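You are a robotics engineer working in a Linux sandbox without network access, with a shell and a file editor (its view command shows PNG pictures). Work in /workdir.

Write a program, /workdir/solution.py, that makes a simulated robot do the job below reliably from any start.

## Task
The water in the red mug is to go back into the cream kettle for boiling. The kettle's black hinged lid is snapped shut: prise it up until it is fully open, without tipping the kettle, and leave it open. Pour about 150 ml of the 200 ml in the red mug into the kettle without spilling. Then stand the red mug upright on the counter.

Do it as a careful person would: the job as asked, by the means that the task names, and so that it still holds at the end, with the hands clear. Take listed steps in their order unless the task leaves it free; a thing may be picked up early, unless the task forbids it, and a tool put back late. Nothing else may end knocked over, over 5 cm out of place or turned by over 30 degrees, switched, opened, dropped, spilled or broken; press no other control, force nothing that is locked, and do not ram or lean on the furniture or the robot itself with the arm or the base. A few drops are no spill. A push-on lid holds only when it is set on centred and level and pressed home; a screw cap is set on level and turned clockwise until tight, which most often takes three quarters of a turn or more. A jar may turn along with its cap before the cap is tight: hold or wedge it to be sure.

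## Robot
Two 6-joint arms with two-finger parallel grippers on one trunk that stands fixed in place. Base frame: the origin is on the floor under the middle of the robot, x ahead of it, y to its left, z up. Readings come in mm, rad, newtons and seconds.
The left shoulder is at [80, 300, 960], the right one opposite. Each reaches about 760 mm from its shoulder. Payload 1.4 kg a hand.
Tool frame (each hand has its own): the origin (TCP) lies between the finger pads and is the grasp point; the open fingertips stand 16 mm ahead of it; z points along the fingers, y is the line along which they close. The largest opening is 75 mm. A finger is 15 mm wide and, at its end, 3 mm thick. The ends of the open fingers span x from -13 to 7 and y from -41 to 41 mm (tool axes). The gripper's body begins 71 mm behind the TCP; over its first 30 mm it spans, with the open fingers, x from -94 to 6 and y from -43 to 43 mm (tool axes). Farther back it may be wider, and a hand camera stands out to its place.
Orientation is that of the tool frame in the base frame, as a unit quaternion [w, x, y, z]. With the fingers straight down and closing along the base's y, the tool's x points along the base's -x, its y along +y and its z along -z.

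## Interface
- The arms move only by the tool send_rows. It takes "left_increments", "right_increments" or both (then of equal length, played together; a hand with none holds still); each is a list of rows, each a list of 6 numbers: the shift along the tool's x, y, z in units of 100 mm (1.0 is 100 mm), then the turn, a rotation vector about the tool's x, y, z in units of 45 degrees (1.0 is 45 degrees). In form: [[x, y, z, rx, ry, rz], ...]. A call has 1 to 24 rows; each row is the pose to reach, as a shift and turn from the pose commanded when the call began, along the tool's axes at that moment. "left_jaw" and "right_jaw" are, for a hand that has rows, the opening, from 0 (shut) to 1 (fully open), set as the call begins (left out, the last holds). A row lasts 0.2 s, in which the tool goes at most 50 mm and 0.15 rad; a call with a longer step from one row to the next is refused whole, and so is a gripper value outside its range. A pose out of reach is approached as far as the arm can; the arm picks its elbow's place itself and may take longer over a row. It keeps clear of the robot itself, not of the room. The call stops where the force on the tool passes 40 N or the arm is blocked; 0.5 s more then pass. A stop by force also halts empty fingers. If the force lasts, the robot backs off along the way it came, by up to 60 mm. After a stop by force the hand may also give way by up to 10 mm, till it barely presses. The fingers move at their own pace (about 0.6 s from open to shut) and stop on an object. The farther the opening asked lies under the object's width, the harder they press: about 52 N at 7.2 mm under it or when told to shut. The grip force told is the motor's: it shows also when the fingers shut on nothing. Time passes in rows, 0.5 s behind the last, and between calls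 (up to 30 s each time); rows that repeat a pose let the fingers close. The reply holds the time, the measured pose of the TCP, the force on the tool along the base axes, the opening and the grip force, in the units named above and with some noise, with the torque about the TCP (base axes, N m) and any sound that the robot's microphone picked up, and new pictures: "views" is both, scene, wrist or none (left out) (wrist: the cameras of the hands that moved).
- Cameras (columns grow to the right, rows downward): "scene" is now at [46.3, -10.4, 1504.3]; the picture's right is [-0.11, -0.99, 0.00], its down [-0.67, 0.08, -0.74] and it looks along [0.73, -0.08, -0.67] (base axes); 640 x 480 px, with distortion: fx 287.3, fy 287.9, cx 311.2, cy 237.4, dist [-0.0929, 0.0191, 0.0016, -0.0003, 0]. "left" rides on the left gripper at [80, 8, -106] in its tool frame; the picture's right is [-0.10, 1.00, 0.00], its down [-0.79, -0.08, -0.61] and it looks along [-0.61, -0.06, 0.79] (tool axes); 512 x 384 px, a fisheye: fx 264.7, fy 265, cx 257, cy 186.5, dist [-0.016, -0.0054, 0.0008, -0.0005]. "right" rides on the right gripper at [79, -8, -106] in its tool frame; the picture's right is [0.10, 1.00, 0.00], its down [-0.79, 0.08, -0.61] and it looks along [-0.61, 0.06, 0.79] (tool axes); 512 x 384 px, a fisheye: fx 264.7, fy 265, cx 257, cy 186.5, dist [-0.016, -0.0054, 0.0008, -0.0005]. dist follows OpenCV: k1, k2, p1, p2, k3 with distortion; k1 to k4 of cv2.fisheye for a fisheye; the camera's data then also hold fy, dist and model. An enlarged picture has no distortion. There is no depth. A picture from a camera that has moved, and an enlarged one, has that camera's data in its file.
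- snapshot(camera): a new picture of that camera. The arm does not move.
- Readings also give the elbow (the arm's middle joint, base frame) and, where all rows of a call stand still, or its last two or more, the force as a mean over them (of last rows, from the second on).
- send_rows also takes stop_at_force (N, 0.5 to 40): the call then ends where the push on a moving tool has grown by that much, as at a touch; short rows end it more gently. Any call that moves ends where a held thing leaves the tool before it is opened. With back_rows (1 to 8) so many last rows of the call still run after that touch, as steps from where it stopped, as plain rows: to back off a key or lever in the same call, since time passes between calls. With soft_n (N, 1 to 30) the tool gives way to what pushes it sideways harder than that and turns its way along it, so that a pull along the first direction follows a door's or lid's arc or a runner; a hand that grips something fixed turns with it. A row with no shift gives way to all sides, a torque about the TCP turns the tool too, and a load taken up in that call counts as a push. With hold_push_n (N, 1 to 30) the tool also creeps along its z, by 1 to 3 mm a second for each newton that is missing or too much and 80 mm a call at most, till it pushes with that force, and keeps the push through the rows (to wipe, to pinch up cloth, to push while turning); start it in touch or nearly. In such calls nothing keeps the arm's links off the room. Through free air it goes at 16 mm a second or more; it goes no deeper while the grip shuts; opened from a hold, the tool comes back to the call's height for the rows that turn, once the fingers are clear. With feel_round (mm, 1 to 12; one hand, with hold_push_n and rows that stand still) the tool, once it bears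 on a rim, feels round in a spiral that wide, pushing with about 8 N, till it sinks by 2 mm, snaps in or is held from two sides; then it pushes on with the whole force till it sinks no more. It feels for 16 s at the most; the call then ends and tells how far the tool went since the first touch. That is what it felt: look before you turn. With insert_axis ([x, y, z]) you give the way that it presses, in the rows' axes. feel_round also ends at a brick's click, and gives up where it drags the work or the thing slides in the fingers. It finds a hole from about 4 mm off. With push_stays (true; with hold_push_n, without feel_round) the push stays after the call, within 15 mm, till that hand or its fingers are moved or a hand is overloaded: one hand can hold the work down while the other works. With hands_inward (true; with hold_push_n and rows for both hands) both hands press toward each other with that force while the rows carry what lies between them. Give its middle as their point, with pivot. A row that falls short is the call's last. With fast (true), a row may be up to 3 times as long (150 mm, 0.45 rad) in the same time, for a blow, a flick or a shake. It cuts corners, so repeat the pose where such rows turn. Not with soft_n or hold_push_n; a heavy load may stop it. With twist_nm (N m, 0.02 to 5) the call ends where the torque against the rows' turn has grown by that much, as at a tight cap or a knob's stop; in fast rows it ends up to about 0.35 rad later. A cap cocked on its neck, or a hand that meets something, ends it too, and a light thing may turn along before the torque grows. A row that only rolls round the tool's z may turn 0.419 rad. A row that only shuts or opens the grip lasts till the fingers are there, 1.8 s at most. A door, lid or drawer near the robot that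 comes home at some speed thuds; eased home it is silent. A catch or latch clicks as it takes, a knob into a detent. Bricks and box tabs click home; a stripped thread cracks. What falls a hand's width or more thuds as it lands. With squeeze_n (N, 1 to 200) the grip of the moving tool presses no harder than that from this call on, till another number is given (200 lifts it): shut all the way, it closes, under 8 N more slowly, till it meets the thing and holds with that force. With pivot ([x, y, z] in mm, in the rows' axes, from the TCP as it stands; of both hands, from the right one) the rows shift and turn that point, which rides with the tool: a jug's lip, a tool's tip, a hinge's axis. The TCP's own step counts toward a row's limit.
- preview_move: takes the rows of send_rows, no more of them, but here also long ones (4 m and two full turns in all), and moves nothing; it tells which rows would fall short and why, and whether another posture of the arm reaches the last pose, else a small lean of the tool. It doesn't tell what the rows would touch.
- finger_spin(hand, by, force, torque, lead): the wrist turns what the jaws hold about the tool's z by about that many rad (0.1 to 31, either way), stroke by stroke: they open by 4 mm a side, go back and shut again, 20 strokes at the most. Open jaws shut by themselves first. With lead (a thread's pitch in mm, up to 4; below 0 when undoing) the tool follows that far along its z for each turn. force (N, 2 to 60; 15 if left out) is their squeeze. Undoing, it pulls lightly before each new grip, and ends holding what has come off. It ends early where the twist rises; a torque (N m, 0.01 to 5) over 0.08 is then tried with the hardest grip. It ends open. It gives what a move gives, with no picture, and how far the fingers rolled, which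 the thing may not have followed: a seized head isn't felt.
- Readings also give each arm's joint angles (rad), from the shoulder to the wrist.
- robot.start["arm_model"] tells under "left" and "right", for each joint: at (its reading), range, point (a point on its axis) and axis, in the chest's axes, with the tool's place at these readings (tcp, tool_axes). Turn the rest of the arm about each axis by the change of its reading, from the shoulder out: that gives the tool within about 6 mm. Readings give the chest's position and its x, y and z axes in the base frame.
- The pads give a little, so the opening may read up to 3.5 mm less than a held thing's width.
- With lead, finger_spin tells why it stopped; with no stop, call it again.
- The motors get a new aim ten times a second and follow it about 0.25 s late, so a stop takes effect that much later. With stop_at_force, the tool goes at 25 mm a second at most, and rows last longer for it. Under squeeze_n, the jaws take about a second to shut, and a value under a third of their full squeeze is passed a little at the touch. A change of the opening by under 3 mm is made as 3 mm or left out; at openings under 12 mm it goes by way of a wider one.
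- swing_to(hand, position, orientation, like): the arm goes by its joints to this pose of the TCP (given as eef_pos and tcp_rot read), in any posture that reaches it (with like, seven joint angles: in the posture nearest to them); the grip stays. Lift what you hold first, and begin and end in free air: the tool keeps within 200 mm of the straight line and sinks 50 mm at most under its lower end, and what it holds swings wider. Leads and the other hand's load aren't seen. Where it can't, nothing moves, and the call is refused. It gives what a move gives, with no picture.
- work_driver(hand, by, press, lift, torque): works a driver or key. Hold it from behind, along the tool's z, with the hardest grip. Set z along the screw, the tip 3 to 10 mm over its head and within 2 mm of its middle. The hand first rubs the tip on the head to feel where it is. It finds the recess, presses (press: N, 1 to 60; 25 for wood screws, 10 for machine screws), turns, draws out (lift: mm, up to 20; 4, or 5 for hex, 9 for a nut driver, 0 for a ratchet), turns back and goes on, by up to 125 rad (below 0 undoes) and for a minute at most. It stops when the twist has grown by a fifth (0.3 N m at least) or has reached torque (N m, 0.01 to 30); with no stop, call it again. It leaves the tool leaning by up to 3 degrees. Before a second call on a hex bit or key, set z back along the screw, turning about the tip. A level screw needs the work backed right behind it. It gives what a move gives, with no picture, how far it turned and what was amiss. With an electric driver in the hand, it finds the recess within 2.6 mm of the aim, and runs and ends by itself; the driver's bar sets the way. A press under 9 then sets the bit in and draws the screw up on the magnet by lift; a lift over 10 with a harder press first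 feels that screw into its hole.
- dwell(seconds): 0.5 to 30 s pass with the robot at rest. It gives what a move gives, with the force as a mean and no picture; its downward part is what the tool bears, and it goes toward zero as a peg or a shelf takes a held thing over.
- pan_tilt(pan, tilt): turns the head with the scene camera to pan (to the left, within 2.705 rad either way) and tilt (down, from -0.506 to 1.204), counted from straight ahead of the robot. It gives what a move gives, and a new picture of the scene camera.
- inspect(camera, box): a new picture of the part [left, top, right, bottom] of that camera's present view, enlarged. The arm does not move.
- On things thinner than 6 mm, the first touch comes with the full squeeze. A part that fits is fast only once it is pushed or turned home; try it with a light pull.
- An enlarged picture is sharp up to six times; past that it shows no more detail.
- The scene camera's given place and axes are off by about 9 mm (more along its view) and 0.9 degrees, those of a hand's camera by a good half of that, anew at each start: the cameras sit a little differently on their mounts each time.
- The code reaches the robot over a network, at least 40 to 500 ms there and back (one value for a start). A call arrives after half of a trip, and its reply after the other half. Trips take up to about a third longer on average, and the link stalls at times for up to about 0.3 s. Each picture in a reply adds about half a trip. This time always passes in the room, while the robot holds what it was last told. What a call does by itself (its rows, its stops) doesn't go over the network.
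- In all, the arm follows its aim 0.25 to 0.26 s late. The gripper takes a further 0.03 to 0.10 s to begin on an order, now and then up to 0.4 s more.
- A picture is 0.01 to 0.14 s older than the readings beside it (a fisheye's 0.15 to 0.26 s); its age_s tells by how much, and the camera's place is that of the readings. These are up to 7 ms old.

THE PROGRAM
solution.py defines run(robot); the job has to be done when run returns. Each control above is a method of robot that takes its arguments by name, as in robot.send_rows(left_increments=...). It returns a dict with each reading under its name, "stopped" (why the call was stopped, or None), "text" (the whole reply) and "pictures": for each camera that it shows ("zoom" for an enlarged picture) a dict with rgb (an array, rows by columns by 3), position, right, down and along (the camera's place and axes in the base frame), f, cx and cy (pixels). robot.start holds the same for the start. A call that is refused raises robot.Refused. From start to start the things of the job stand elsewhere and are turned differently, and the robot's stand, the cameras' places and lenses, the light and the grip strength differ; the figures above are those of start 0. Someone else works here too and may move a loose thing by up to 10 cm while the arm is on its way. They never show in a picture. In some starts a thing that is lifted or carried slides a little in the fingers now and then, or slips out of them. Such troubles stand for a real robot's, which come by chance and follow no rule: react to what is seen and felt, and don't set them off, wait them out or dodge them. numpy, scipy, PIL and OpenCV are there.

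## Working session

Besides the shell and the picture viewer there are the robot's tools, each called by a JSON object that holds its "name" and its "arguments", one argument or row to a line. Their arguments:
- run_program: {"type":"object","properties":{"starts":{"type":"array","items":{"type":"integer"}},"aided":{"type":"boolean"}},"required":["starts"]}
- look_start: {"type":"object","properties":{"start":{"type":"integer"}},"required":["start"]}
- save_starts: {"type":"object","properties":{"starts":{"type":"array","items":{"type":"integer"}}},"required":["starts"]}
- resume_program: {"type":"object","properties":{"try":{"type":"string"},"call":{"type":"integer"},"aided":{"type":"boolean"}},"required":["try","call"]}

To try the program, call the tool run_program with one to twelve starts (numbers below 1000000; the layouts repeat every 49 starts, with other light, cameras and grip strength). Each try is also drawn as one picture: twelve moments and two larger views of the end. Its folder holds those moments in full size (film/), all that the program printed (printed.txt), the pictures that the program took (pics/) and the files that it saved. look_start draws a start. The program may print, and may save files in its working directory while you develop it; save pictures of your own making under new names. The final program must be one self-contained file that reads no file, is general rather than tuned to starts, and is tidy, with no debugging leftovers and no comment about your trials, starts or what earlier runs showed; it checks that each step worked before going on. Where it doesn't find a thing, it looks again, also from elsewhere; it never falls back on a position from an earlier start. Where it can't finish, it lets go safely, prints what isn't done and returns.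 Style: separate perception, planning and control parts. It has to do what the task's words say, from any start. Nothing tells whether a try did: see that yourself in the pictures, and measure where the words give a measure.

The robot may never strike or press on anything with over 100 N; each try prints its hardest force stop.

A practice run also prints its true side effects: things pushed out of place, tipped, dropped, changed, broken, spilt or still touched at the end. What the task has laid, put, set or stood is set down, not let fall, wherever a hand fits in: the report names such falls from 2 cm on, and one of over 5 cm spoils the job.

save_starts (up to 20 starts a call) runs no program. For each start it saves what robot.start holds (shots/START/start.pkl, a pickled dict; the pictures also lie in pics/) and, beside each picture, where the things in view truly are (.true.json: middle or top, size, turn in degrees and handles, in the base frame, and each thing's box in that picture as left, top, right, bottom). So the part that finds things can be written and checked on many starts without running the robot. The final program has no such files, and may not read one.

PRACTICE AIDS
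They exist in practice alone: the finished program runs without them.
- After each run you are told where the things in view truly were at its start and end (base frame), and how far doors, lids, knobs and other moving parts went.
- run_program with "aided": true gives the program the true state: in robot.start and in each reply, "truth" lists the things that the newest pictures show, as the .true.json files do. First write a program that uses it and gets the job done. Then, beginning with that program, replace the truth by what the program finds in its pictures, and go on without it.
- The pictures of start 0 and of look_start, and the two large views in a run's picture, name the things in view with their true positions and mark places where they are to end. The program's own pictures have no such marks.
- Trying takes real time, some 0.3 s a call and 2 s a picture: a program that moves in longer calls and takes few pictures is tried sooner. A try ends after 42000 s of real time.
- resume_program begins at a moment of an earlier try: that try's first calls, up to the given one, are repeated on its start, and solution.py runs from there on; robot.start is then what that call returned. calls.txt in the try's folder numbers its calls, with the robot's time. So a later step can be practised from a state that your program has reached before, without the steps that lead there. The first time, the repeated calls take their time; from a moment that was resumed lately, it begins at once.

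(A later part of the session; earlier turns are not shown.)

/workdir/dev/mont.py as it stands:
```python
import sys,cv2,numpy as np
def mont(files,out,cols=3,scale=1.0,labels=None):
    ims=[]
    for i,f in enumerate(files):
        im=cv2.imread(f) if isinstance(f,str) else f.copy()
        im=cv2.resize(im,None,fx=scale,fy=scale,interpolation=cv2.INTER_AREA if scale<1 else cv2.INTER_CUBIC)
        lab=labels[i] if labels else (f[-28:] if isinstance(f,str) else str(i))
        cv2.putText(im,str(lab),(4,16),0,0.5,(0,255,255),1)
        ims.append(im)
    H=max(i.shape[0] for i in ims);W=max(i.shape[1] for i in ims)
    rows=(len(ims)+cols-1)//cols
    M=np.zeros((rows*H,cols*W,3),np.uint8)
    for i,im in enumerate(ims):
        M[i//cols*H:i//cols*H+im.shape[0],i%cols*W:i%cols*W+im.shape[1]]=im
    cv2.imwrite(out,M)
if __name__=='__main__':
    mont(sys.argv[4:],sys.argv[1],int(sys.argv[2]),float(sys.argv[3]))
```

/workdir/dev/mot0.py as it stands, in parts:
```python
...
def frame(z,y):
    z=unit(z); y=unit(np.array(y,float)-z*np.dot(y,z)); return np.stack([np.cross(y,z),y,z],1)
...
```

View /workdir/out/m1.png

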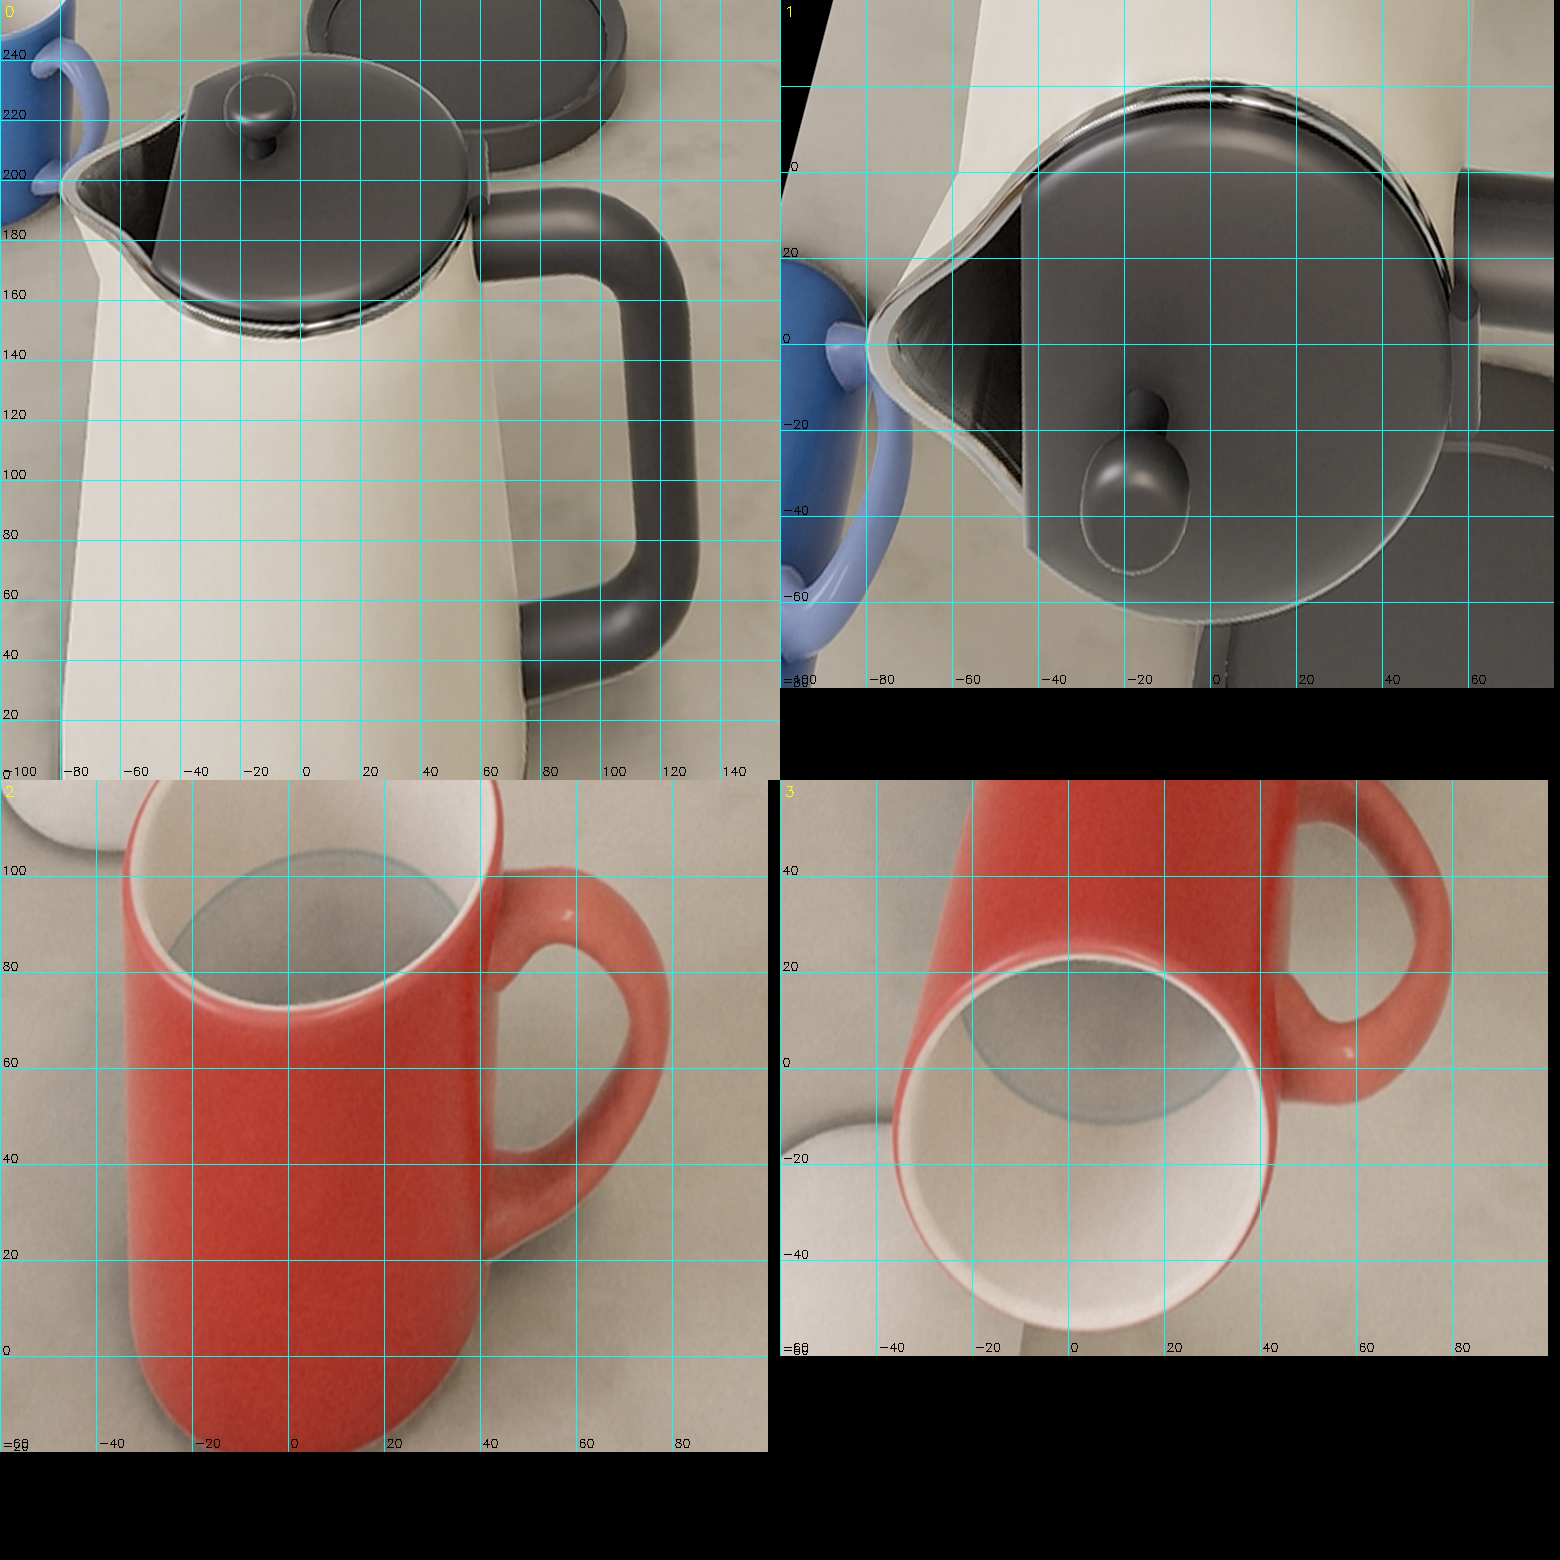

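```bash
mkdir -p /workdir/src; cd /workdir/src; cat > a_geometry.py <<'E'
"""Open the kettle's lid, pour 150 ml from the red mug into it and stand the mug on the counter.

Lengths are in mm and angles in rad. A pose is a 4 x 4 matrix in the robot's base frame.
The parts of the file are: geometry, models, perception, planning, control and the job.
"""
import cv2
import numpy as np
from scipy.spatial.transform import Rotation

# ======================================================================================
# Geometry
# ======================================================================================

X, Y, Z = np.eye(3)
DEG = np.pi / 180


def norm(v):
    return np.linalg.norm(v, axis=-1)


def unit(v):
    v = np.asarray(v, float)
    return v / (norm(v)[..., None] + 1e-12)


def wrap(angle):
    return (angle + np.pi) % (2 * np.pi) - np.pi


def heading(angle):
    """The level unit vector at an angle from the x axis."""
    angle = np.asarray(angle, float)
    return np.stack([np.cos(angle), np.sin(angle), np.zeros_like(angle)], -1)


def bearing(v):
    return np.arctan2(v[..., 1], v[..., 0])


def rotation(vector):
    vector = np.array(vector, float)
    return Rotation.from_rotvec(vector.reshape(-1, 3)).as_matrix().reshape(vector.shape + (3,))


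def rotation_vector(matrix):
    matrix = np.array(matrix[..., :3, :3], float)
    return Rotation.from_matrix(matrix.reshape(-1, 3, 3)).as_rotvec().reshape(matrix.shape[:-1])


def pose(place=(0, 0, 0), axes=np.eye(3)):
    place, axes = np.asarray(place, float), np.asarray(axes, float)
    out = np.zeros(np.broadcast_shapes(place.shape[:-1], axes.shape[:-2]) + (4, 4))
    out[..., :3, :3], out[..., :3, 3], out[..., 3, 3] = axes, place, 1
    return out


def upright(place, yaw):
    return pose(place, rotation(np.multiply.outer(yaw, Z)))


def tool_pose(place, along, across):
    """The pose of a tool whose fingers point `along` and close `across`."""
    z = unit(along)
    x = unit(np.cross(across, z))
    return pose(place, np.stack([x, np.cross(z, x), np.broadcast_to(z, x.shape)], -1))


def turn_about(point, vector):
    axes = rotation(vector)
    return pose(point - (axes @ np.asarray(point, float)[..., None])[..., 0], axes)


def inverse(t):
    axes = np.swapaxes(t[..., :3, :3], -1, -2)
    return pose(-(axes @ t[..., :3, 3:])[..., 0], axes)


def carry(t, points):
    """Points given in the frame t, in the frame that t is given in."""
    points = np.asarray(points, float)
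    if points.ndim == 1:
        return t[..., :3, :3] @ points + t[..., :3, 3]
    if t.ndim == 2:
        return points @ t[:3, :3].T + t[:3, 3]
    return points @ np.swapaxes(t[..., :3, :3], -1, -2) + t[..., None, :3, 3]


def place_of(t):
    return t[..., :3, 3]


def yaw_of(t):
    return bearing(t[..., :3, 0])


def tilt_of(t):
    return np.arccos(np.clip(t[..., 2, 2], -1, 1))


def gap(a, b):
    """How far apart two poses are: distance and angle."""
    trace = (a[..., :3, :3] * b[..., :3, :3]).sum((-1, -2))
    return norm(place_of(a) - place_of(b)), np.arccos(np.clip((trace - 1) / 2, -1, 1))


def blend(a, b, shares):
    """Poses on the straight way from a to b."""
    shares = np.asarray(shares, float)[..., None]
    turn = rotation_vector(b[:3, :3] @ a[:3, :3].T)
    return pose(place_of(a) + shares * (place_of(b) - place_of(a)), rotation(shares * turn) @ a[:3, :3])


def resample(line, step):
    """Evenly spaced points on a polyline."""
    line = np.asarray(line, float)
    run = np.r_[0, np.cumsum(norm(np.diff(line, axis=0)))]
    at = np.linspace(0, run[-1], max(2, int(round(run[-1] / step)) + 1))
    return np.stack([np.interp(at, run, line[:, k]) for k in range(line.shape[1])], -1)


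def segment_distance(points, a, b):
    a, run = np.asarray(a, float), np.asarray(b, float) - a
    share = np.clip(((points - a) * run).sum(-1) / ((run * run).sum(-1) + 1e-9), 0, 1)
    return norm(points - a - share[..., None] * run)


def polyline_distance(points, line):
    return np.min([segment_distance(points, a, b) for a, b in zip(line[:-1], line[1:])], axis=0)


def corner_distance(*excess):
    """Signed distance to a solid, from how far a point lies outside each of its square faces."""
    excess = np.stack(np.broadcast_arrays(*excess), -1)
    return norm(np.maximum(excess, 0)) + np.minimum(excess.max(-1), 0)


def box_distance(points, low, high):
    low, high = np.asarray(low, float), np.asarray(high, float)
    excess = np.abs(points - (low + high) / 2) - (high - low) / 2
    return corner_distance(excess[..., 0], excess[..., 1], excess[..., 2])


def cone_distance(points, height, foot_radius, top_radius):
    z = points[..., 2]
    radius = foot_radius + (top_radius - foot_radius) * np.clip(z / height, 0, 1)
    return corner_distance(norm(points[..., :2]) - radius, np.abs(z - height / 2) - height / 2)
E
cat > b_models.py <<'E'


# ======================================================================================
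# Models: the arm, the gripper and the things of the job
# ======================================================================================

SIDE = {"left": 1.0, "right": -1.0}
UPPER_ARM, FOREARM, FOREARM_SET, WRIST_LINK = 264.0, 245.0, 60.0, 74.0
TCP_FROM_WRIST = np.array([44.0, 0.0, 166.3])
# Joints, with the same signs for both arms: yaw, shoulder, elbow, wrist pitch, wrist side, roll.
JOINT_LOW = np.array([-2.5, -1.536, 0.035, -1.536, -1.536, -2.059])
JOINT_HIGH = np.array([2.5, 2.059, 3.054, 1.536, 1.536, 2.059])
FULL_OPENING = 75.0


def arm_root(side):
    return np.array([60.0, 300.0 * SIDE[side], 960.0])


def joints_from_reading(side, angles):
    s = SIDE[side]
    return np.array([-s * angles[0], angles[1], angles[3], angles[4],
                     s * (angles[5] - np.pi / 2), -s * angles[6]])


def forward(side, q):
    """The tool's pose and the places of shoulder, elbow, wrist pitch joint and wrist."""
    q = np.asarray(q, float)
    out, across = heading(q[..., 0]), heading(q[..., 0] + np.pi / 2)

    def pitched(angle):
        return np.sin(angle)[..., None] * out + np.cos(angle)[..., None] * Z

    fore, link = q[..., 1] + q[..., 2], q[..., 1] + q[..., 2] + q[..., 3]
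    shoulder = arm_root(side) + 20 * out
    elbow = shoulder + UPPER_ARM * pitched(q[..., 1])
    knuckle = elbow + FOREARM * pitched(fore) + FOREARM_SET * pitched(fore - np.pi / 2)
    wrist = knuckle + WRIST_LINK * pitched(link)
    x = pitched(link + np.pi / 2)
    z = np.cos(q[..., 4:5]) * pitched(link) + np.sin(q[..., 4:5]) * across
    y = np.cross(z, x)
    c, s = np.cos(q[..., 5:6]), np.sin(q[..., 5:6])
    axes = np.stack([c * x + s * y, c * y - s * x, z], -1)
    return pose(wrist + axes @ TCP_FROM_WRIST, axes), np.stack([shoulder, elbow, knuckle, wrist], -2)


def solve_joints(side, tool):
    """The joint angles for tool poses, and how much reach the arm has to spare there."""
    axes = tool[..., :3, :3]
    wrist = place_of(tool) - axes @ TCP_FROM_WRIST - arm_root(side)
    yaw = bearing(wrist)
    out, across, z = heading(yaw), heading(yaw + np.pi / 2), axes[..., 2]
    sideways = np.arcsin(np.clip((z * across).sum(-1), -1, 1))
    link = wrap(np.arctan2((z * out).sum(-1), z[..., 2]) - np.pi / 2) + np.pi / 2
    far = norm(wrist[..., :2]) - 20 - WRIST_LINK * np.sin(link)
    high = wrist[..., 2] - WRIST_LINK * np.cos(link)
    fore, span = np.hypot(FOREARM, FOREARM_SET), np.hypot(far, high)
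    bend = np.arccos(np.clip((span ** 2 - UPPER_ARM ** 2 - fore ** 2) / (2 * UPPER_ARM * fore), -1, 1))
    shoulder = np.arctan2(far, high) - np.arctan2(fore * np.sin(bend), UPPER_ARM + fore * np.cos(bend))
    elbow = bend + np.arctan2(FOREARM_SET, FOREARM)
    x = np.cos(link)[..., None] * out - np.sin(link)[..., None] * Z
    roll = np.arctan2((axes[..., 0] * np.cross(z, x)).sum(-1), (axes[..., 0] * x).sum(-1))
    q = np.stack([yaw, shoulder, elbow, link - shoulder - elbow, sideways, roll], -1)
    return q, UPPER_ARM + fore - span


def gripper_distance(points, opening):
    """Rough distance from points in the tool frame to the fingers and the gripper's body."""
    x, y, z = points[..., 0], np.abs(points[..., 1]) - opening / 2, points[..., 2]
    thickness = np.interp(z, [-63, -40, -10, 16], [30, 24, 9, 3])
    finger = corner_distance(np.maximum(x - 7, (z - 24 - x) * 0.72), np.maximum(-y, y - thickness),
                             np.maximum(z - 16, -75 - z))
    reach = max(45.0, opening / 2 + 31)
    body = box_distance(points, (-96, -reach, -100), (8, reach, -60))
    return np.minimum(finger, body)


class Outline:
    """Collects the edges of a model as an eye sees them: points, and normals toward the bright side."""

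    def __init__(self, eye):
        self.eye, self.parts = eye, []

    def add(self, points, normals, kind):
        self.parts.append((points, normals, np.full(len(points), kind)))

    def curve(self, points, toward, kind, radius=0.0):
        normals = unit(np.cross(np.gradient(points, axis=0), points - self.eye))
        normals *= np.sign((normals * toward).sum(-1))[:, None]
        self.add(points + radius * normals, normals, kind)

    def tube(self, line, radius, kind, wide=None):
        """Both flanks of a tube; with `wide`, of a strap that has that radius along y."""
        normals = unit(np.cross(np.gradient(line, axis=0), line - self.eye))
        radii = np.array([radius, wide or radius, radius])
        offset = normals * radii ** 2 / norm(normals * radii)[:, None]
        self.add(line + offset, normals, kind)
        self.add(line - offset, -normals, kind)

    def flanks(self, heights, radii, kind, sign=1):
        """The two sides of a cone round the z axis."""
        slope = (radii[-1] - radii[0]) / (heights[-1] - heights[0])
        at_eye = radii[0] + slope * (self.eye[2] - heights[0])
        if abs(at_eye) < 0.98 * norm(self.eye[:2]):
            spread = np.arccos(at_eye / norm(self.eye[:2]))
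            for out in heading(bearing(self.eye) + np.array([spread, -spread])):
                points = np.outer(radii, out) + np.outer(heights, Z)
                self.add(points, sign * np.tile(unit(out - slope * Z), (len(points), 1)), kind)

    def ring(self, radius, height, angles, kind, toward, tube=0.0):
        out = heading(angles)
        self.curve(radius * out + height * Z, toward[0] * out + toward[1] * Z, kind, tube)

    def arc_facing_eye(self, half, count, turned=0.0):
        return bearing(self.eye) + turned + np.linspace(-half, half, count)

    def result(self):
        return [np.concatenate(column) for column in zip(*self.parts)]


def hidden(eye, points, distance, depth, skin):
    """Which points a solid hides, within `depth` in front of them."""
    steps = np.arange(3.0, depth, 4.0)
    rays = points[:, None] + unit(eye - points)[:, None] * steps[:, None]
    return distance(rays).min(-1) < skin


def strip_y(line, step):
    """A polyline of (x, z) in a thing's plane of symmetry, as evenly spaced points."""
    return np.insert(resample(line, step), 1, 0, axis=1)
E
cat > c_things.py <<'E'


class Kettle:
    """Its frame lies on the counter under the middle of its opening, with x toward the handle."""
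    HEIGHT, FOOT_RADIUS, RIM_RADIUS, BAND = 196.0, 77.5, 58.0, 12.0
    RING_R, RING_Z = 58.0, 194.0
    LID_R, LID_Z, LID_TUBE = 52.0, 201.0, 4.0
    LID_CUT = -43.0
    BASE_R, BASE_Z = 77.0, 1.0
    HINGE = np.array([58.0, 0.0, 199.0])
    KNOB = np.array([-16.0, 0.0, 222.0])
    FULLY_OPEN = 82 * DEG
    HANDLE = np.array([(62, 181), (95, 182), (110, 177), (118, 162), (122, 75), (118, 59), (106, 49), (78, 42)], float)
    HANDLE_RADIUS, HANDLE_WIDE = 11.0, 11.0
    SPOUT = np.array([(-46, 34), (-60, 20), (-72, 10), (-77, 0)], float)
    SWITCH = np.array([(32, -71, 22), (53, -115, 24)], float)
    MIDDLE = np.array([0.0, 0.0, 150.0])
    CONTRAST = {"dark": 0.5, "faint": 0.12}

    def __init__(self, lid=0.0):
        self.lid = lid

    @staticmethod
    def feature(rgb):
        return np.log(rgb.astype(np.float32).mean(-1) + 25)

    @classmethod
    def lid_pose(cls, angle):
        return turn_about(cls.HINGE, np.multiply.outer(angle, Y))

    def body_distance(self, points):
        return cone_distance(points, self.HEIGHT, self.FOOT_RADIUS + 1, self.RIM_RADIUS)

    def handle_distance(self, points):
        return polyline_distance(points, np.insert(self.HANDLE[[0, 1, 3, 4, 6, 7]], 1, 0, axis=1)) - self.HANDLE_RADIUS

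    def lid_distance(self, points, knob=True):
        points = carry(inverse(self.lid_pose(self.lid)), points)
        radius = norm(points[..., :2])
        top = 209 - 6 * np.minimum(radius / 56, 1) ** 2
        disc = corner_distance(np.maximum(radius - 56, self.LID_CUT - points[..., 0]),
                               np.maximum(points[..., 2] - top, 196 - points[..., 2]))
        if not knob:
            return disc
        return np.minimum(disc, segment_distance(points, self.KNOB - 10 * Z, self.KNOB - 3 * Z) - 12)

    def outline(self, eye):
        lines = Outline(eye)
        heights = np.linspace(20, 160, 15)
        lines.flanks(heights, np.interp(heights, [self.BAND, self.HEIGHT], [self.FOOT_RADIUS, self.RIM_RADIUS]), "faint", -1)
        near = lines.arc_facing_eye(70 * DEG, 22)
        lines.ring(self.FOOT_RADIUS, self.BAND, near, "dark", (0, 1))
        lines.ring(self.BASE_R, self.BASE_Z, near, "dark", (0, -1))
        lines.tube(strip_y(self.HANDLE, 7)[1:-1], self.HANDLE_RADIUS, "dark", self.HANDLE_WIDE)
        around = np.linspace(-138, 138, 56) * DEG
        sight = unit(eye - (self.RING_R * heading(around) + self.RING_Z * Z))
        facing = (sight * heading(around)).sum(-1) > -0.1
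        lines.ring(self.RING_R, self.RING_Z, around, "dark", (1, 0))
        lines.parts[-1] = tuple(c[facing & (np.abs(around) > 18 * DEG)] for c in lines.parts[-1])
        lines.ring(self.LID_R, self.LID_Z, around, "dark", (1, 0), self.LID_TUBE)
        lines.parts[-1] = tuple(c[~facing & (np.abs(around) > 18 * DEG)] for c in lines.parts[-1])
        points, normals, kinds = lines.result()
        seen = ~hidden(eye, points, lambda p: np.minimum(self.body_distance(p), self.lid_distance(p, False) + 2), 220, -2.5)
        seen &= ~hidden(eye, points, self.handle_distance, 220, -3.5)
        return points[seen], normals[seen], kinds[seen]


class Mug:
    """Its frame lies in the middle of its foot, with x toward the handle."""
    HEIGHT, RADIUS, BORE, FLOOR = 95.0, 39.0, 35.0, 6.0
    LOW_RADIUS = 39.0
    FOOT_R, FOOT_Z, FOOT_TUBE = 34.0, 5.0, 5.0
    LIP_R, LIP_Z = 37.5, 95.0
    FAR_R, FAR_Z = 38.5, 94.5
    HANDLE = np.array([(43, 79), (50, 83), (58, 83), (66, 76), (72, 63), (72, 53), (66, 39), (56, 28), (44, 22)], float)
    HANDLE_RADIUS, HANDLE_WIDE = 4.5, 7.0
    MIDDLE = np.array([0.0, 0.0, 60.0])
    CONTRAST = {"dark": 0.15, "faint": 0.04}

    @staticmethod
    def feature(rgb):
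        """Low where the picture is red."""
        rgb = rgb.astype(np.float32)
        return (np.maximum(rgb[..., 1], rgb[..., 2]) - rgb[..., 0]) / (rgb.sum(-1) + 30)

    def body_distance(self, points):
        return cone_distance(points, self.HEIGHT, self.RADIUS, self.RADIUS)

    def handle_distance(self, points):
        return polyline_distance(points, np.insert(self.HANDLE[::2], 1, 0, axis=1)) - self.HANDLE_WIDE

    def outline(self, eye):
        lines = Outline(eye)
        heights = np.linspace(12, 88, 16)
        lines.flanks(heights, np.interp(heights, [12, 88], [self.LOW_RADIUS, self.RADIUS]), "dark")
        if norm(eye[:2]) > 1.3 * self.RADIUS:
            half = 0.9 * np.arccos(self.RADIUS / norm(eye[:2]))
            near, far = lines.arc_facing_eye(half, 24), lines.arc_facing_eye(np.pi - 1.2 * half, 26, np.pi)
            if eye[2] > 5:
                lines.ring(self.FOOT_R, self.FOOT_Z, near, "dark", (0, -1), self.FOOT_TUBE)
            else:
                lines.ring(self.FOOT_R, self.FOOT_Z, far, "dark", (0, -1), self.FOOT_TUBE)
            lines.ring(self.LIP_R, self.LIP_Z, near, "dark", (0, 1))
        else:
            far = lines.arc_facing_eye(np.pi, 48)
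        if eye[2] > self.HEIGHT:
            lines.ring(self.FAR_R, self.FAR_Z, far, "faint", (1, 0))
        body = len(lines.result()[0])
        lines.tube(strip_y(self.HANDLE, 4)[1:-1], self.HANDLE_RADIUS, "dark", self.HANDLE_WIDE)
        points, normals, kinds = lines.result()
        # Red on red shows no edge: drop what has the handle or the body before or behind it.
        behind = points - 130 * unit(eye - points)
        seen = np.r_[~hidden(eye, behind[:body], self.handle_distance, 260, 0.5),
                     ~hidden(eye, behind[body:], self.body_distance, 260, 1.5)]
        return points[seen], normals[seen], kinds[seen]
E
cat > d_percept.py <<'E'


# ======================================================================================
# Perception
# ======================================================================================

class View:
    """A picture with its camera. `blocked` tells which points the robot itself hides."""

    def __init__(self, picture, moved=np.eye(4), blocked=None):
        self.rgb, self.blocked = picture["rgb"], blocked
        self.pose = moved @ pose(picture["position"], np.array([picture[k] for k in ("right", "down", "along")]).T)
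        self.eye = place_of(self.pose)
        self.focal = np.array([picture["f"], picture.get("fy", picture["f"])])
        self.centre = np.array([picture["cx"], picture["cy"]])
        self.lens = np.array(picture.get("dist", np.zeros(5)), float)
        self.fisheye = picture.get("model") == "fisheye"
        self.size = np.array(self.rgb.shape[1::-1])

    def project(self, points):
        c = (np.asarray(points, float) - self.eye) @ self.pose[:3, :3]
        k = self.lens
        if self.fisheye:
            radius = norm(c[..., :2]) + 1e-9
            angle = np.arctan2(radius, c[..., 2])
            a2 = np.minimum(angle, 1.5) ** 2
            flat = c[..., :2] * (angle * (1 + a2 * (k[0] + a2 * (k[1] + a2 * (k[2] + a2 * k[3])))) / radius)[..., None]
        else:
            x, y = (c[..., i] / np.maximum(c[..., 2], 1) for i in (0, 1))
            r2 = np.minimum(x * x + y * y, 3)
            gain = 1 + r2 * (k[0] + r2 * (k[1] + r2 * k[4]))
            flat = np.stack([x * gain + 2 * k[2] * x * y + k[3] * (r2 + 2 * x * x),
                             y * gain + k[2] * (r2 + 2 * y * y) + 2 * k[3] * x * y], -1)
        return flat * self.focal + self.centre

    def shows(self, points, border=2):
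        pixels = self.project(points)
        inside = ((pixels >= border) & (pixels <= self.size - 1 - border)).all(-1)
        return inside & (norm(pixels - self.centre) < 1.05 * self.focal[0]) if self.fisheye else inside

    def sample(self, image, points):
        pixels = self.project(points).astype(np.float32)
        rows = pixels.reshape(-1, pixels.shape[-2], 2)
        values = cv2.remap(image, rows[..., 0], rows[..., 1], cv2.INTER_LINEAR, borderMode=cv2.BORDER_REPLICATE)
        return values.reshape(pixels.shape[:-1] + image.shape[2:])

    def grain(self, point):
        """The size of a pixel at a point."""
        return norm(point - self.eye) / self.focal[0]

    def box_round(self, point, half):
        """The box for an enlarged picture that shows `half` above and below a point."""
        size = np.minimum(half / self.grain(point) * np.array([4 / 3, 1]), self.size / 2 - 1)
        middle = np.clip(self.project(point), size, self.size - size)
        return [int(round(v)) for v in np.r_[middle - size, middle + size]]


def find_edges(view, image, model, at, reach):
    """Searches across each edge of the model's outline for the picture's edge.

    Gives the points, their normals, how far along these the edge lies, and how clear it is (0 to 1).
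    """
    points, normals, kinds = model.outline(carry(inverse(at), view.eye))
    points, normals = carry(at, points), normals @ at[:3, :3].T
    seen = view.shows(points + reach * normals) & view.shows(points - reach * normals)
    if view.blocked is not None:
        seen &= ~view.blocked(view.eye, points)
    points, normals, kinds = points[seen], normals[seen], kinds[seen]
    if not len(points):
        return points, normals, np.zeros(0), np.zeros(0), kinds
    step = max(reach / 12, 0.5 * view.grain(points.mean(0)))
    count = int(np.ceil(reach / step))
    offsets = np.arange(-count - 3, count + 4) * step
    profile = view.sample(image, points[:, None] + offsets[:, None] * normals[:, None])
    rise = (profile[:, 4:] + profile[:, 3:-1] - profile[:, 1:-3] - profile[:, :-4]) / 2
    offsets = offsets[2:-2]
    contrast = np.array([model.CONTRAST[kind] for kind in kinds])[:, None]
    merit = np.tanh(rise / contrast / 2) * (1 - 0.5 * (offsets / reach) ** 2)
    best, rows = merit[:, 1:-1].argmax(1) + 1, np.arange(len(points))
    before, peak, after = (rise[rows, best + k] for k in (-1, 0, 1))
    shift = np.clip(0.5 * (after - before) / np.maximum(2 * peak - before - after, 1e-6), -1, 1)
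    return points, normals, offsets[best] + shift * step, np.clip(peak / contrast[:, 0], 0, 1), kinds


def fit(view, model, guess, slack, reaches=(10, 6, 4, 2.5, 2, 1.5), start=None):
    """The pose at which a model's outline lies on the picture's edges, and the share of it that does.

    `slack` is how far the pose may be expected to lie from the guess: three shifts and three turns.
    """
    image = cv2.GaussianBlur(model.feature(view.rgb), (0, 0), 0.8)
    at, stiffness = guess if start is None else start, 1 / np.square(slack)
    for reach in reaches:
        points, normals, offsets, clear, kinds = find_edges(view, image, model, at, reach)
        if len(points) < 12:
            return at, 0.0
        middle = carry(at, model.MIDDLE)
        strayed = np.r_[middle - carry(guess, model.MIDDLE), rotation_vector(at @ inverse(guess))]
        rows = np.c_[normals, np.cross(points - middle, normals)]
        move, scale = np.zeros(6), reach
        for _ in range(6):
            weights = clear ** 2 / (1 + ((offsets - rows @ move) / scale) ** 2) ** 2 / (0.3 + 0.2 * reach) ** 2
            move = np.linalg.solve(rows.T @ (weights[:, None] * rows) + np.diag(stiffness),
                                   rows.T @ (weights * offsets) - stiffness * strayed)
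            scale = max(0.6 * scale, 0.35 * reach)
        at = pose(move[:3]) @ turn_about(middle, move[3:]) @ at
    tolerance = max(1.0, 1.5 * view.grain(middle))
    return at, float(np.mean(clear * (np.abs(offsets - rows @ move) < tolerance)))
E
cat > ../dev/lib.py <<'E'
import glob,pickle,time,json,sys,os
for _f in sorted(glob.glob('/workdir/src/[a-z]_*.py')): exec(compile(open(_f).read(),_f,'exec'))
from mont import mont
np.set_printoptions(precision=2,suppress=True,linewidth=200)
def truth_poses(T):
    T={t['name']:t for t in T[::-1]}
    K=upright(np.r_[T['kettle lid']['centre'][:2],900.],T['kettle']['yaw']*DEG)
    a=T['mug']['yaw']*DEG
    return K,upright(np.r_[T['mug']['centre'][:2],900.]-19*heading(a),a)
def draw(view,model,at,im=None,sc=1):
    if im is None: im=cv2.resize(view.rgb[...,::-1],None,fx=sc,fy=sc,interpolation=cv2.INTER_CUBIC).copy()
    image = cv2.GaussianBlur(model.feature(view.rgb), (0, 0), 0.8)
    P,N,o,c,k=find_edges(view,image,model,at,2.0)
    for p,oo,cc in zip(view.project(P),o,c):
        col=(0,255,0) if cc>0.5 and abs(oo)<1 else (255,0,255) if cc>0.5 else (255,255,0)
        cv2.circle(im,tuple(int(round(v)) for v in (p+.5)*sc-.5),1,col,-1)
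    return im
def delta(a,b,pt=(0,0,0)): return np.r_[carry(a,np.array(pt,float))-carry(b,np.array(pt,float)),rotation_vector(a@inverse(b))/DEG]
E
cd ../dev; cat > t5.py <<'E'
from lib import *
S=[0,1,3,4,5,6,7,9,12,13,18,29]
L=[pickle.load(open(f'../runs/008_start{s}/log.pkl','rb')) for s in S]
ims=[];ims2=[]
for s,l in zip(S,L):
    K,M=truth_poses(l['truth'])
    t=time.time()
    v=View(l['kettle']); k,sk=fit(v,Kettle(),K,[15,15,15,.02,.02,.05],(25,15,10,6,4,2.5,2,1.5)); ims.append(draw(v,Kettle(),k))
    v=View(l['mug']); m,sm=fit(v,Mug(),M,[15,15,15,.02,.02,.05],(25,15,10,6,4,2.5,2,1.5)); ims2.append(draw(v,Mug(),m))
    print(s,delta(k,K),round(sk,2),delta(m,M),round(sm,2),round(time.time()-t,2))
mont([ims[i] for i in (0,3,6,10)]+[ims2[i] for i in (0,4)],'../out/m1.png',3,1)
E
python3 t5.py
```

```text
0 [ 0.36 -1.93 35.32  0.55 -2.97  4.31] 0.43 [11.59  3.9  21.16 -0.44 -1.91  4.08] 0.5 0.13
1 [ -0.56 -10.54  23.39   0.06  -2.2    3.97] 0.59 [ 4.01 -6.74  9.36 -0.83 -1.68 -1.32] 0.65 0.12
3 [ 9.    8.92 12.16  0.99 -0.59  2.27] 0.57 [ 6.8   8.48 17.74 -0.53 -2.19  1.7 ] 0.55 0.12
4 [-7.79 -8.78 11.11  0.32 -1.65 -5.21] 0.46 [ 0.42 -6.04  4.58 -0.79 -1.    2.33] 0.52 0.12
5 [-21.29  -8.79  15.94   0.97  -1.01  -1.98] 0.54 [-17.83  -8.05   5.22  -0.95  -0.6   -0.57] 0.59 0.12
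6 [-20.58   8.82  16.27   1.21  -0.9   -2.48] 0.46 [-5.25  8.72  0.91 -0.42 -0.23  0.56] 0.51 0.12
7 [-21.96 -14.74  10.16  -0.09  -1.43  -1.06] 0.49 [ -6.3  -11.46   3.27  -1.65  -1.06  -0.62] 0.46 0.12
9 [-0.96 -8.2   0.93  0.36  0.59  2.4 ] 0.54 [-6.29 -6.08  6.34 -1.   -0.93  1.06] 0.61 0.12
12 [-4.97  0.65 23.31 -0.   -2.15  1.7 ] 0.43 [ 9.86  5.02 13.45 -1.13 -1.77  2.85] 0.59 0.12
13 [ 4.39 -0.79 10.57  0.15 -2.    5.43] 0.52 [11.57  5.23  0.3  -1.09 -1.27  1.6 ] 0.62 0.12
18 [ 7.18 -0.53 15.38  0.13 -2.69 -0.06] 0.59 [10.64  2.11  8.45 -1.31 -2.18  3.61] 0.56 0.12
29 [-2.64 -0.51 20.54  0.53 -1.72 -0.51] 0.55 [-4.46  0.73 13.37 -0.01 -1.53 -3.23] 0.5 0.12
```

View /workdir/out/m1.png

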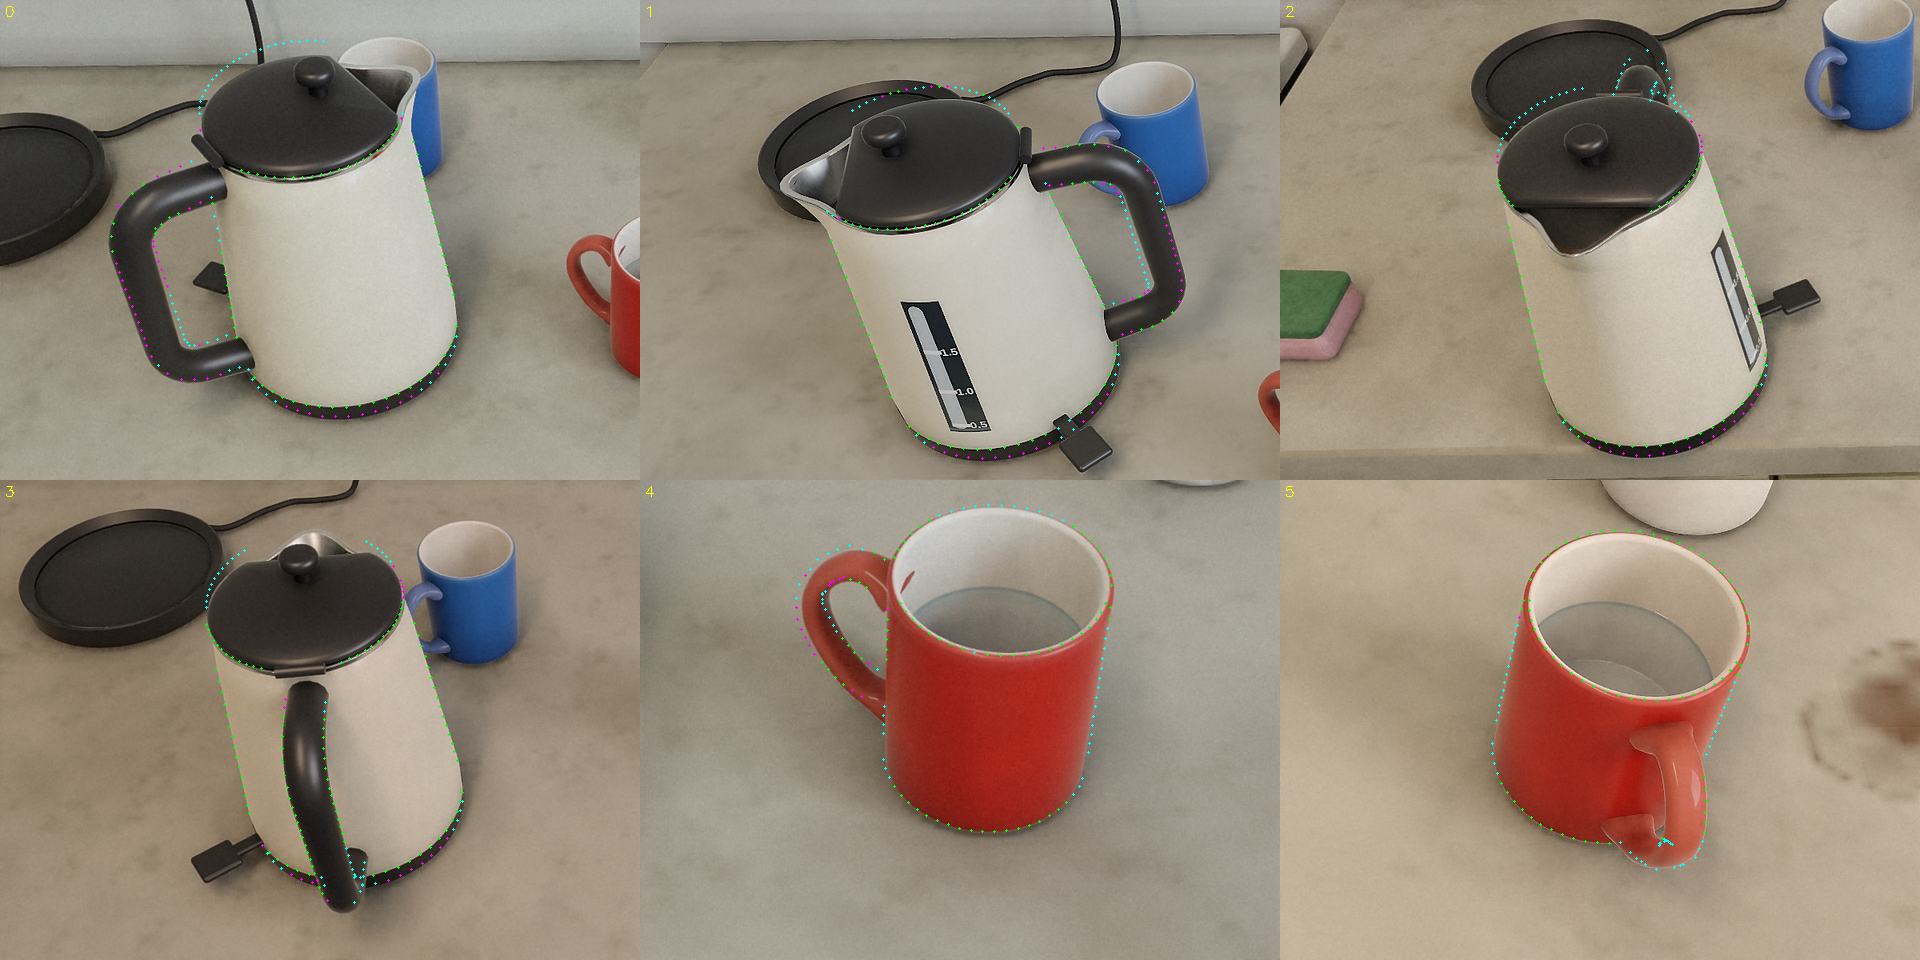

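```bash
cd /workdir/dev; cat > shape.py <<'E'
from lib import *
from scipy.spatial import cKDTree
S=[0,1,3,4,5,6,7,9,12,13,18,29]
L=[pickle.load(open(f'../runs/008_start{s}/log.pkl','rb')) for s in S]
Kettle.LID_Z=197.;Kettle.RING_Z=192.;Kettle.BAND=13.
Kettle.HANDLE=np.array([(62,179),(80,180),(96,180),(108,177),(116,169),(120,156),(122,115),(124,75),(121,62),(113,52),(102,47),(78,42)],float)
Mug.HANDLE=resample(Mug.HANDLE,8.5)
par=[(Kettle,n,None) for n in 'FOOT_RADIUS RIM_RADIUS BAND RING_R RING_Z LID_R LID_Z BASE_R HANDLE_RADIUS HANDLE_WIDE'.split()]
par+=[(Mug,n,None) for n in 'RADIUS LOW_RADIUS FOOT_R LIP_R FAR_R FAR_Z HANDLE_RADIUS HANDLE_WIDE'.split()]
for C in (Kettle,Mug):
    t=unit(np.gradient(C.HANDLE,axis=0))
    par+=[(C,i,np.array([-t[i,1],t[i,0]])) for i in range(len(t))]
def bump(p,d):
    C,n,v=p
    if v is None: setattr(C,n,getattr(C,n)+d)
    else: C.HANDLE=C.HANDLE.copy(); C.HANDLE[n]+=v*d
E=[];obs=[]
for i,l in enumerate(L):
    K,M=truth_poses(l['truth'])
    k,_=fit(View(l['kettle']),Kettle(),K,[8,8,8,.01,.01,.01],(25,15,10,6,4))
    E.append(K@inverse(k))
    for key,mod,T in (('kettle',Kettle(),K),('lid',Kettle(),K),('mug',Mug(),M)):
        obs.append((i,l[key],mod,T,cv2.GaussianBlur(mod.feature(l[key]['rgb']),(0,0),0.8)))
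np_=len(par);n=np_+6*len(L)
for reach in (14,10,8,6,5,4,3,2.5,2,1.5,1.5):
    H=np.zeros((n,n));g=np.zeros(n);allo=[]
    for i,pic,mod,T,img in obs:
        v=View(pic,E[i]); P,N,o,c,k=find_edges(v,img,mod,T,reach); eye=carry(inverse(T),v.eye)
        J=np.zeros((len(P),n)); c0=carry(E[i],np.array(pic['position']))
        for j,p in enumerate(par):
            if not isinstance(mod,p[0]): continue
            bump(p,0.02); Q=carry(T,mod.outline(eye)[0]); bump(p,-0.02)
            d,ix=cKDTree(Q).query(P); J[:,j]=np.where(d<0.2,((Q[ix]-P)*N).sum(-1)/0.02,0)
        J[:,np_+6*i:np_+6*i+6]=-np.c_[N,np.cross(P-c0,N)]
        w=c**2/(1+(o/(0.5*reach))**2)**2/(0.6+0.2*reach)**2
        H+=J.T@(w[:,None]*J); g+=J.T@(w*o); allo+=list(o[c>.5])
    H[range(np_),range(np_)]+=1.0
    for i,l in enumerate(L):
        c0=np.array(l['mug']['position']); dev=np.r_[carry(E[i],c0)-c0,rotation_vector(E[i])]; st=1/np.array([6,6,6,.009,.009,.009])**2
        ix=np.arange(6)+np_+6*i; H[ix,ix]+=st; g[ix]-=st*dev
    x=np.linalg.solve(H,g)
    for j,p in enumerate(par): bump(p,x[j])
    for i,l in enumerate(L):
        m=x[np_+6*i:np_+6*i+6]; E[i]=pose(m[:3])@turn_about(carry(E[i],np.array(l['mug']['position'])),m[3:])@E[i]
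    print(reach,np.median(np.abs(allo)),flush=True)
print({(p[0].__name__[0],p[1]):round(float(getattr(p[0],p[1])),1) for p in par if p[2] is None})
print(np.round(Kettle.HANDLE,1).tolist()); print(np.round(Mug.HANDLE,1).tolist())
for i,l in enumerate(L): print(S[i],delta(E[i],np.eye(4),l['mug']['position']))
ims=[draw(View(pic,E[i]),mod,T) for i,pic,mod,T,img in obs]
mont([ims[j] for j in (0,10,19,31,2,14)],'../out/m1.png',3,1)
pickle.dump(E,open('camerr.pkl','wb'))
E
time python3 shape.py
```

```text
14 1.1737677852312725
10 0.7680197221537431
8 0.5883060793081919
6 0.5247059818357229
5 0.4551217059294383
4 0.3989067201813062
3 0.3692101016640663
2.5 0.34531571964422864
2 0.3302761353517444
1.5 0.3052437378494135
1.5 0.28763411965276897
{('K', 'FOOT_RADIUS'): 79.0, ('K', 'RIM_RADIUS'): 59.5, ('K', 'BAND'): 16.5, ('K', 'RING_R'): 58.6, ('K', 'RING_Z'): 195.7, ('K', 'LID_R'): 54.4, ('K', 'LID_Z'): 198.6, ('K', 'BASE_R'): 77.6, ('K', 'HANDLE_RADIUS'): 11.2, ('K', 'HANDLE_WIDE'): 11.3, ('M', 'RADIUS'): 39.6, ('M', 'LOW_RADIUS'): 38.2, ('M', 'FOOT_R'): 33.0, ('M', 'LIP_R'): 38.1, ('M', 'FAR_R'): 39.6, ('M', 'FAR_Z'): 95.2, ('M', 'HANDLE_RADIUS'): 4.2, ('M', 'HANDLE_WIDE'): 7.2}
[[62.1, 176.4], [80.0, 178.4], [95.9, 179.5], [107.4, 175.9], [115.9, 168.9], [121.6, 156.2], [123.7, 115.1], [126.2, 75.0], [124.5, 60.3], [115.9, 48.3], [103.4, 42.1], [79.2, 36.4]]
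[[43.4, 78.3], [50.9, 81.1], [58.0, 80.4], [64.3, 75.8], [69.5, 69.1], [72.3, 61.1], [71.9, 52.5], [69.3, 44.2], [65.0, 36.6], [59.9, 29.3], [53.6, 22.6], [45.8, 18.4]]
0 [-12.88   3.62 -10.18  -0.08   0.29  -0.65]
1 [-7.2   8.95 -0.07 -0.2   0.17  0.25]
3 [-0.33  2.21 -3.42 -0.65  0.98 -0.3 ]
4 [-4.04  3.52  0.36  0.62 -0.13 -0.61]
5 [12.12  2.83 -5.25  0.12 -0.43  0.41]
6 [ 7.13  0.2  -4.68 -0.26 -0.33 -1.12]
7 [14.35 11.56  2.53  1.08  0.27 -1.09]
9 [-8.09  8.79 -1.73 -0.22 -0.53  0.34]
12 [-3.84  3.77  1.64  0.27  0.55 -1.27]
13 [-17.07   3.31   6.6   -0.14  -0.17  -0.39]
18 [-4.29 -8.58  6.71  0.44  0.93  0.24]
29 [  2.91  -3.49 -13.02  -0.27  -0.18   0.74]
real	0m43.915s
user	1m16.288s
sys	0m0.188s
```

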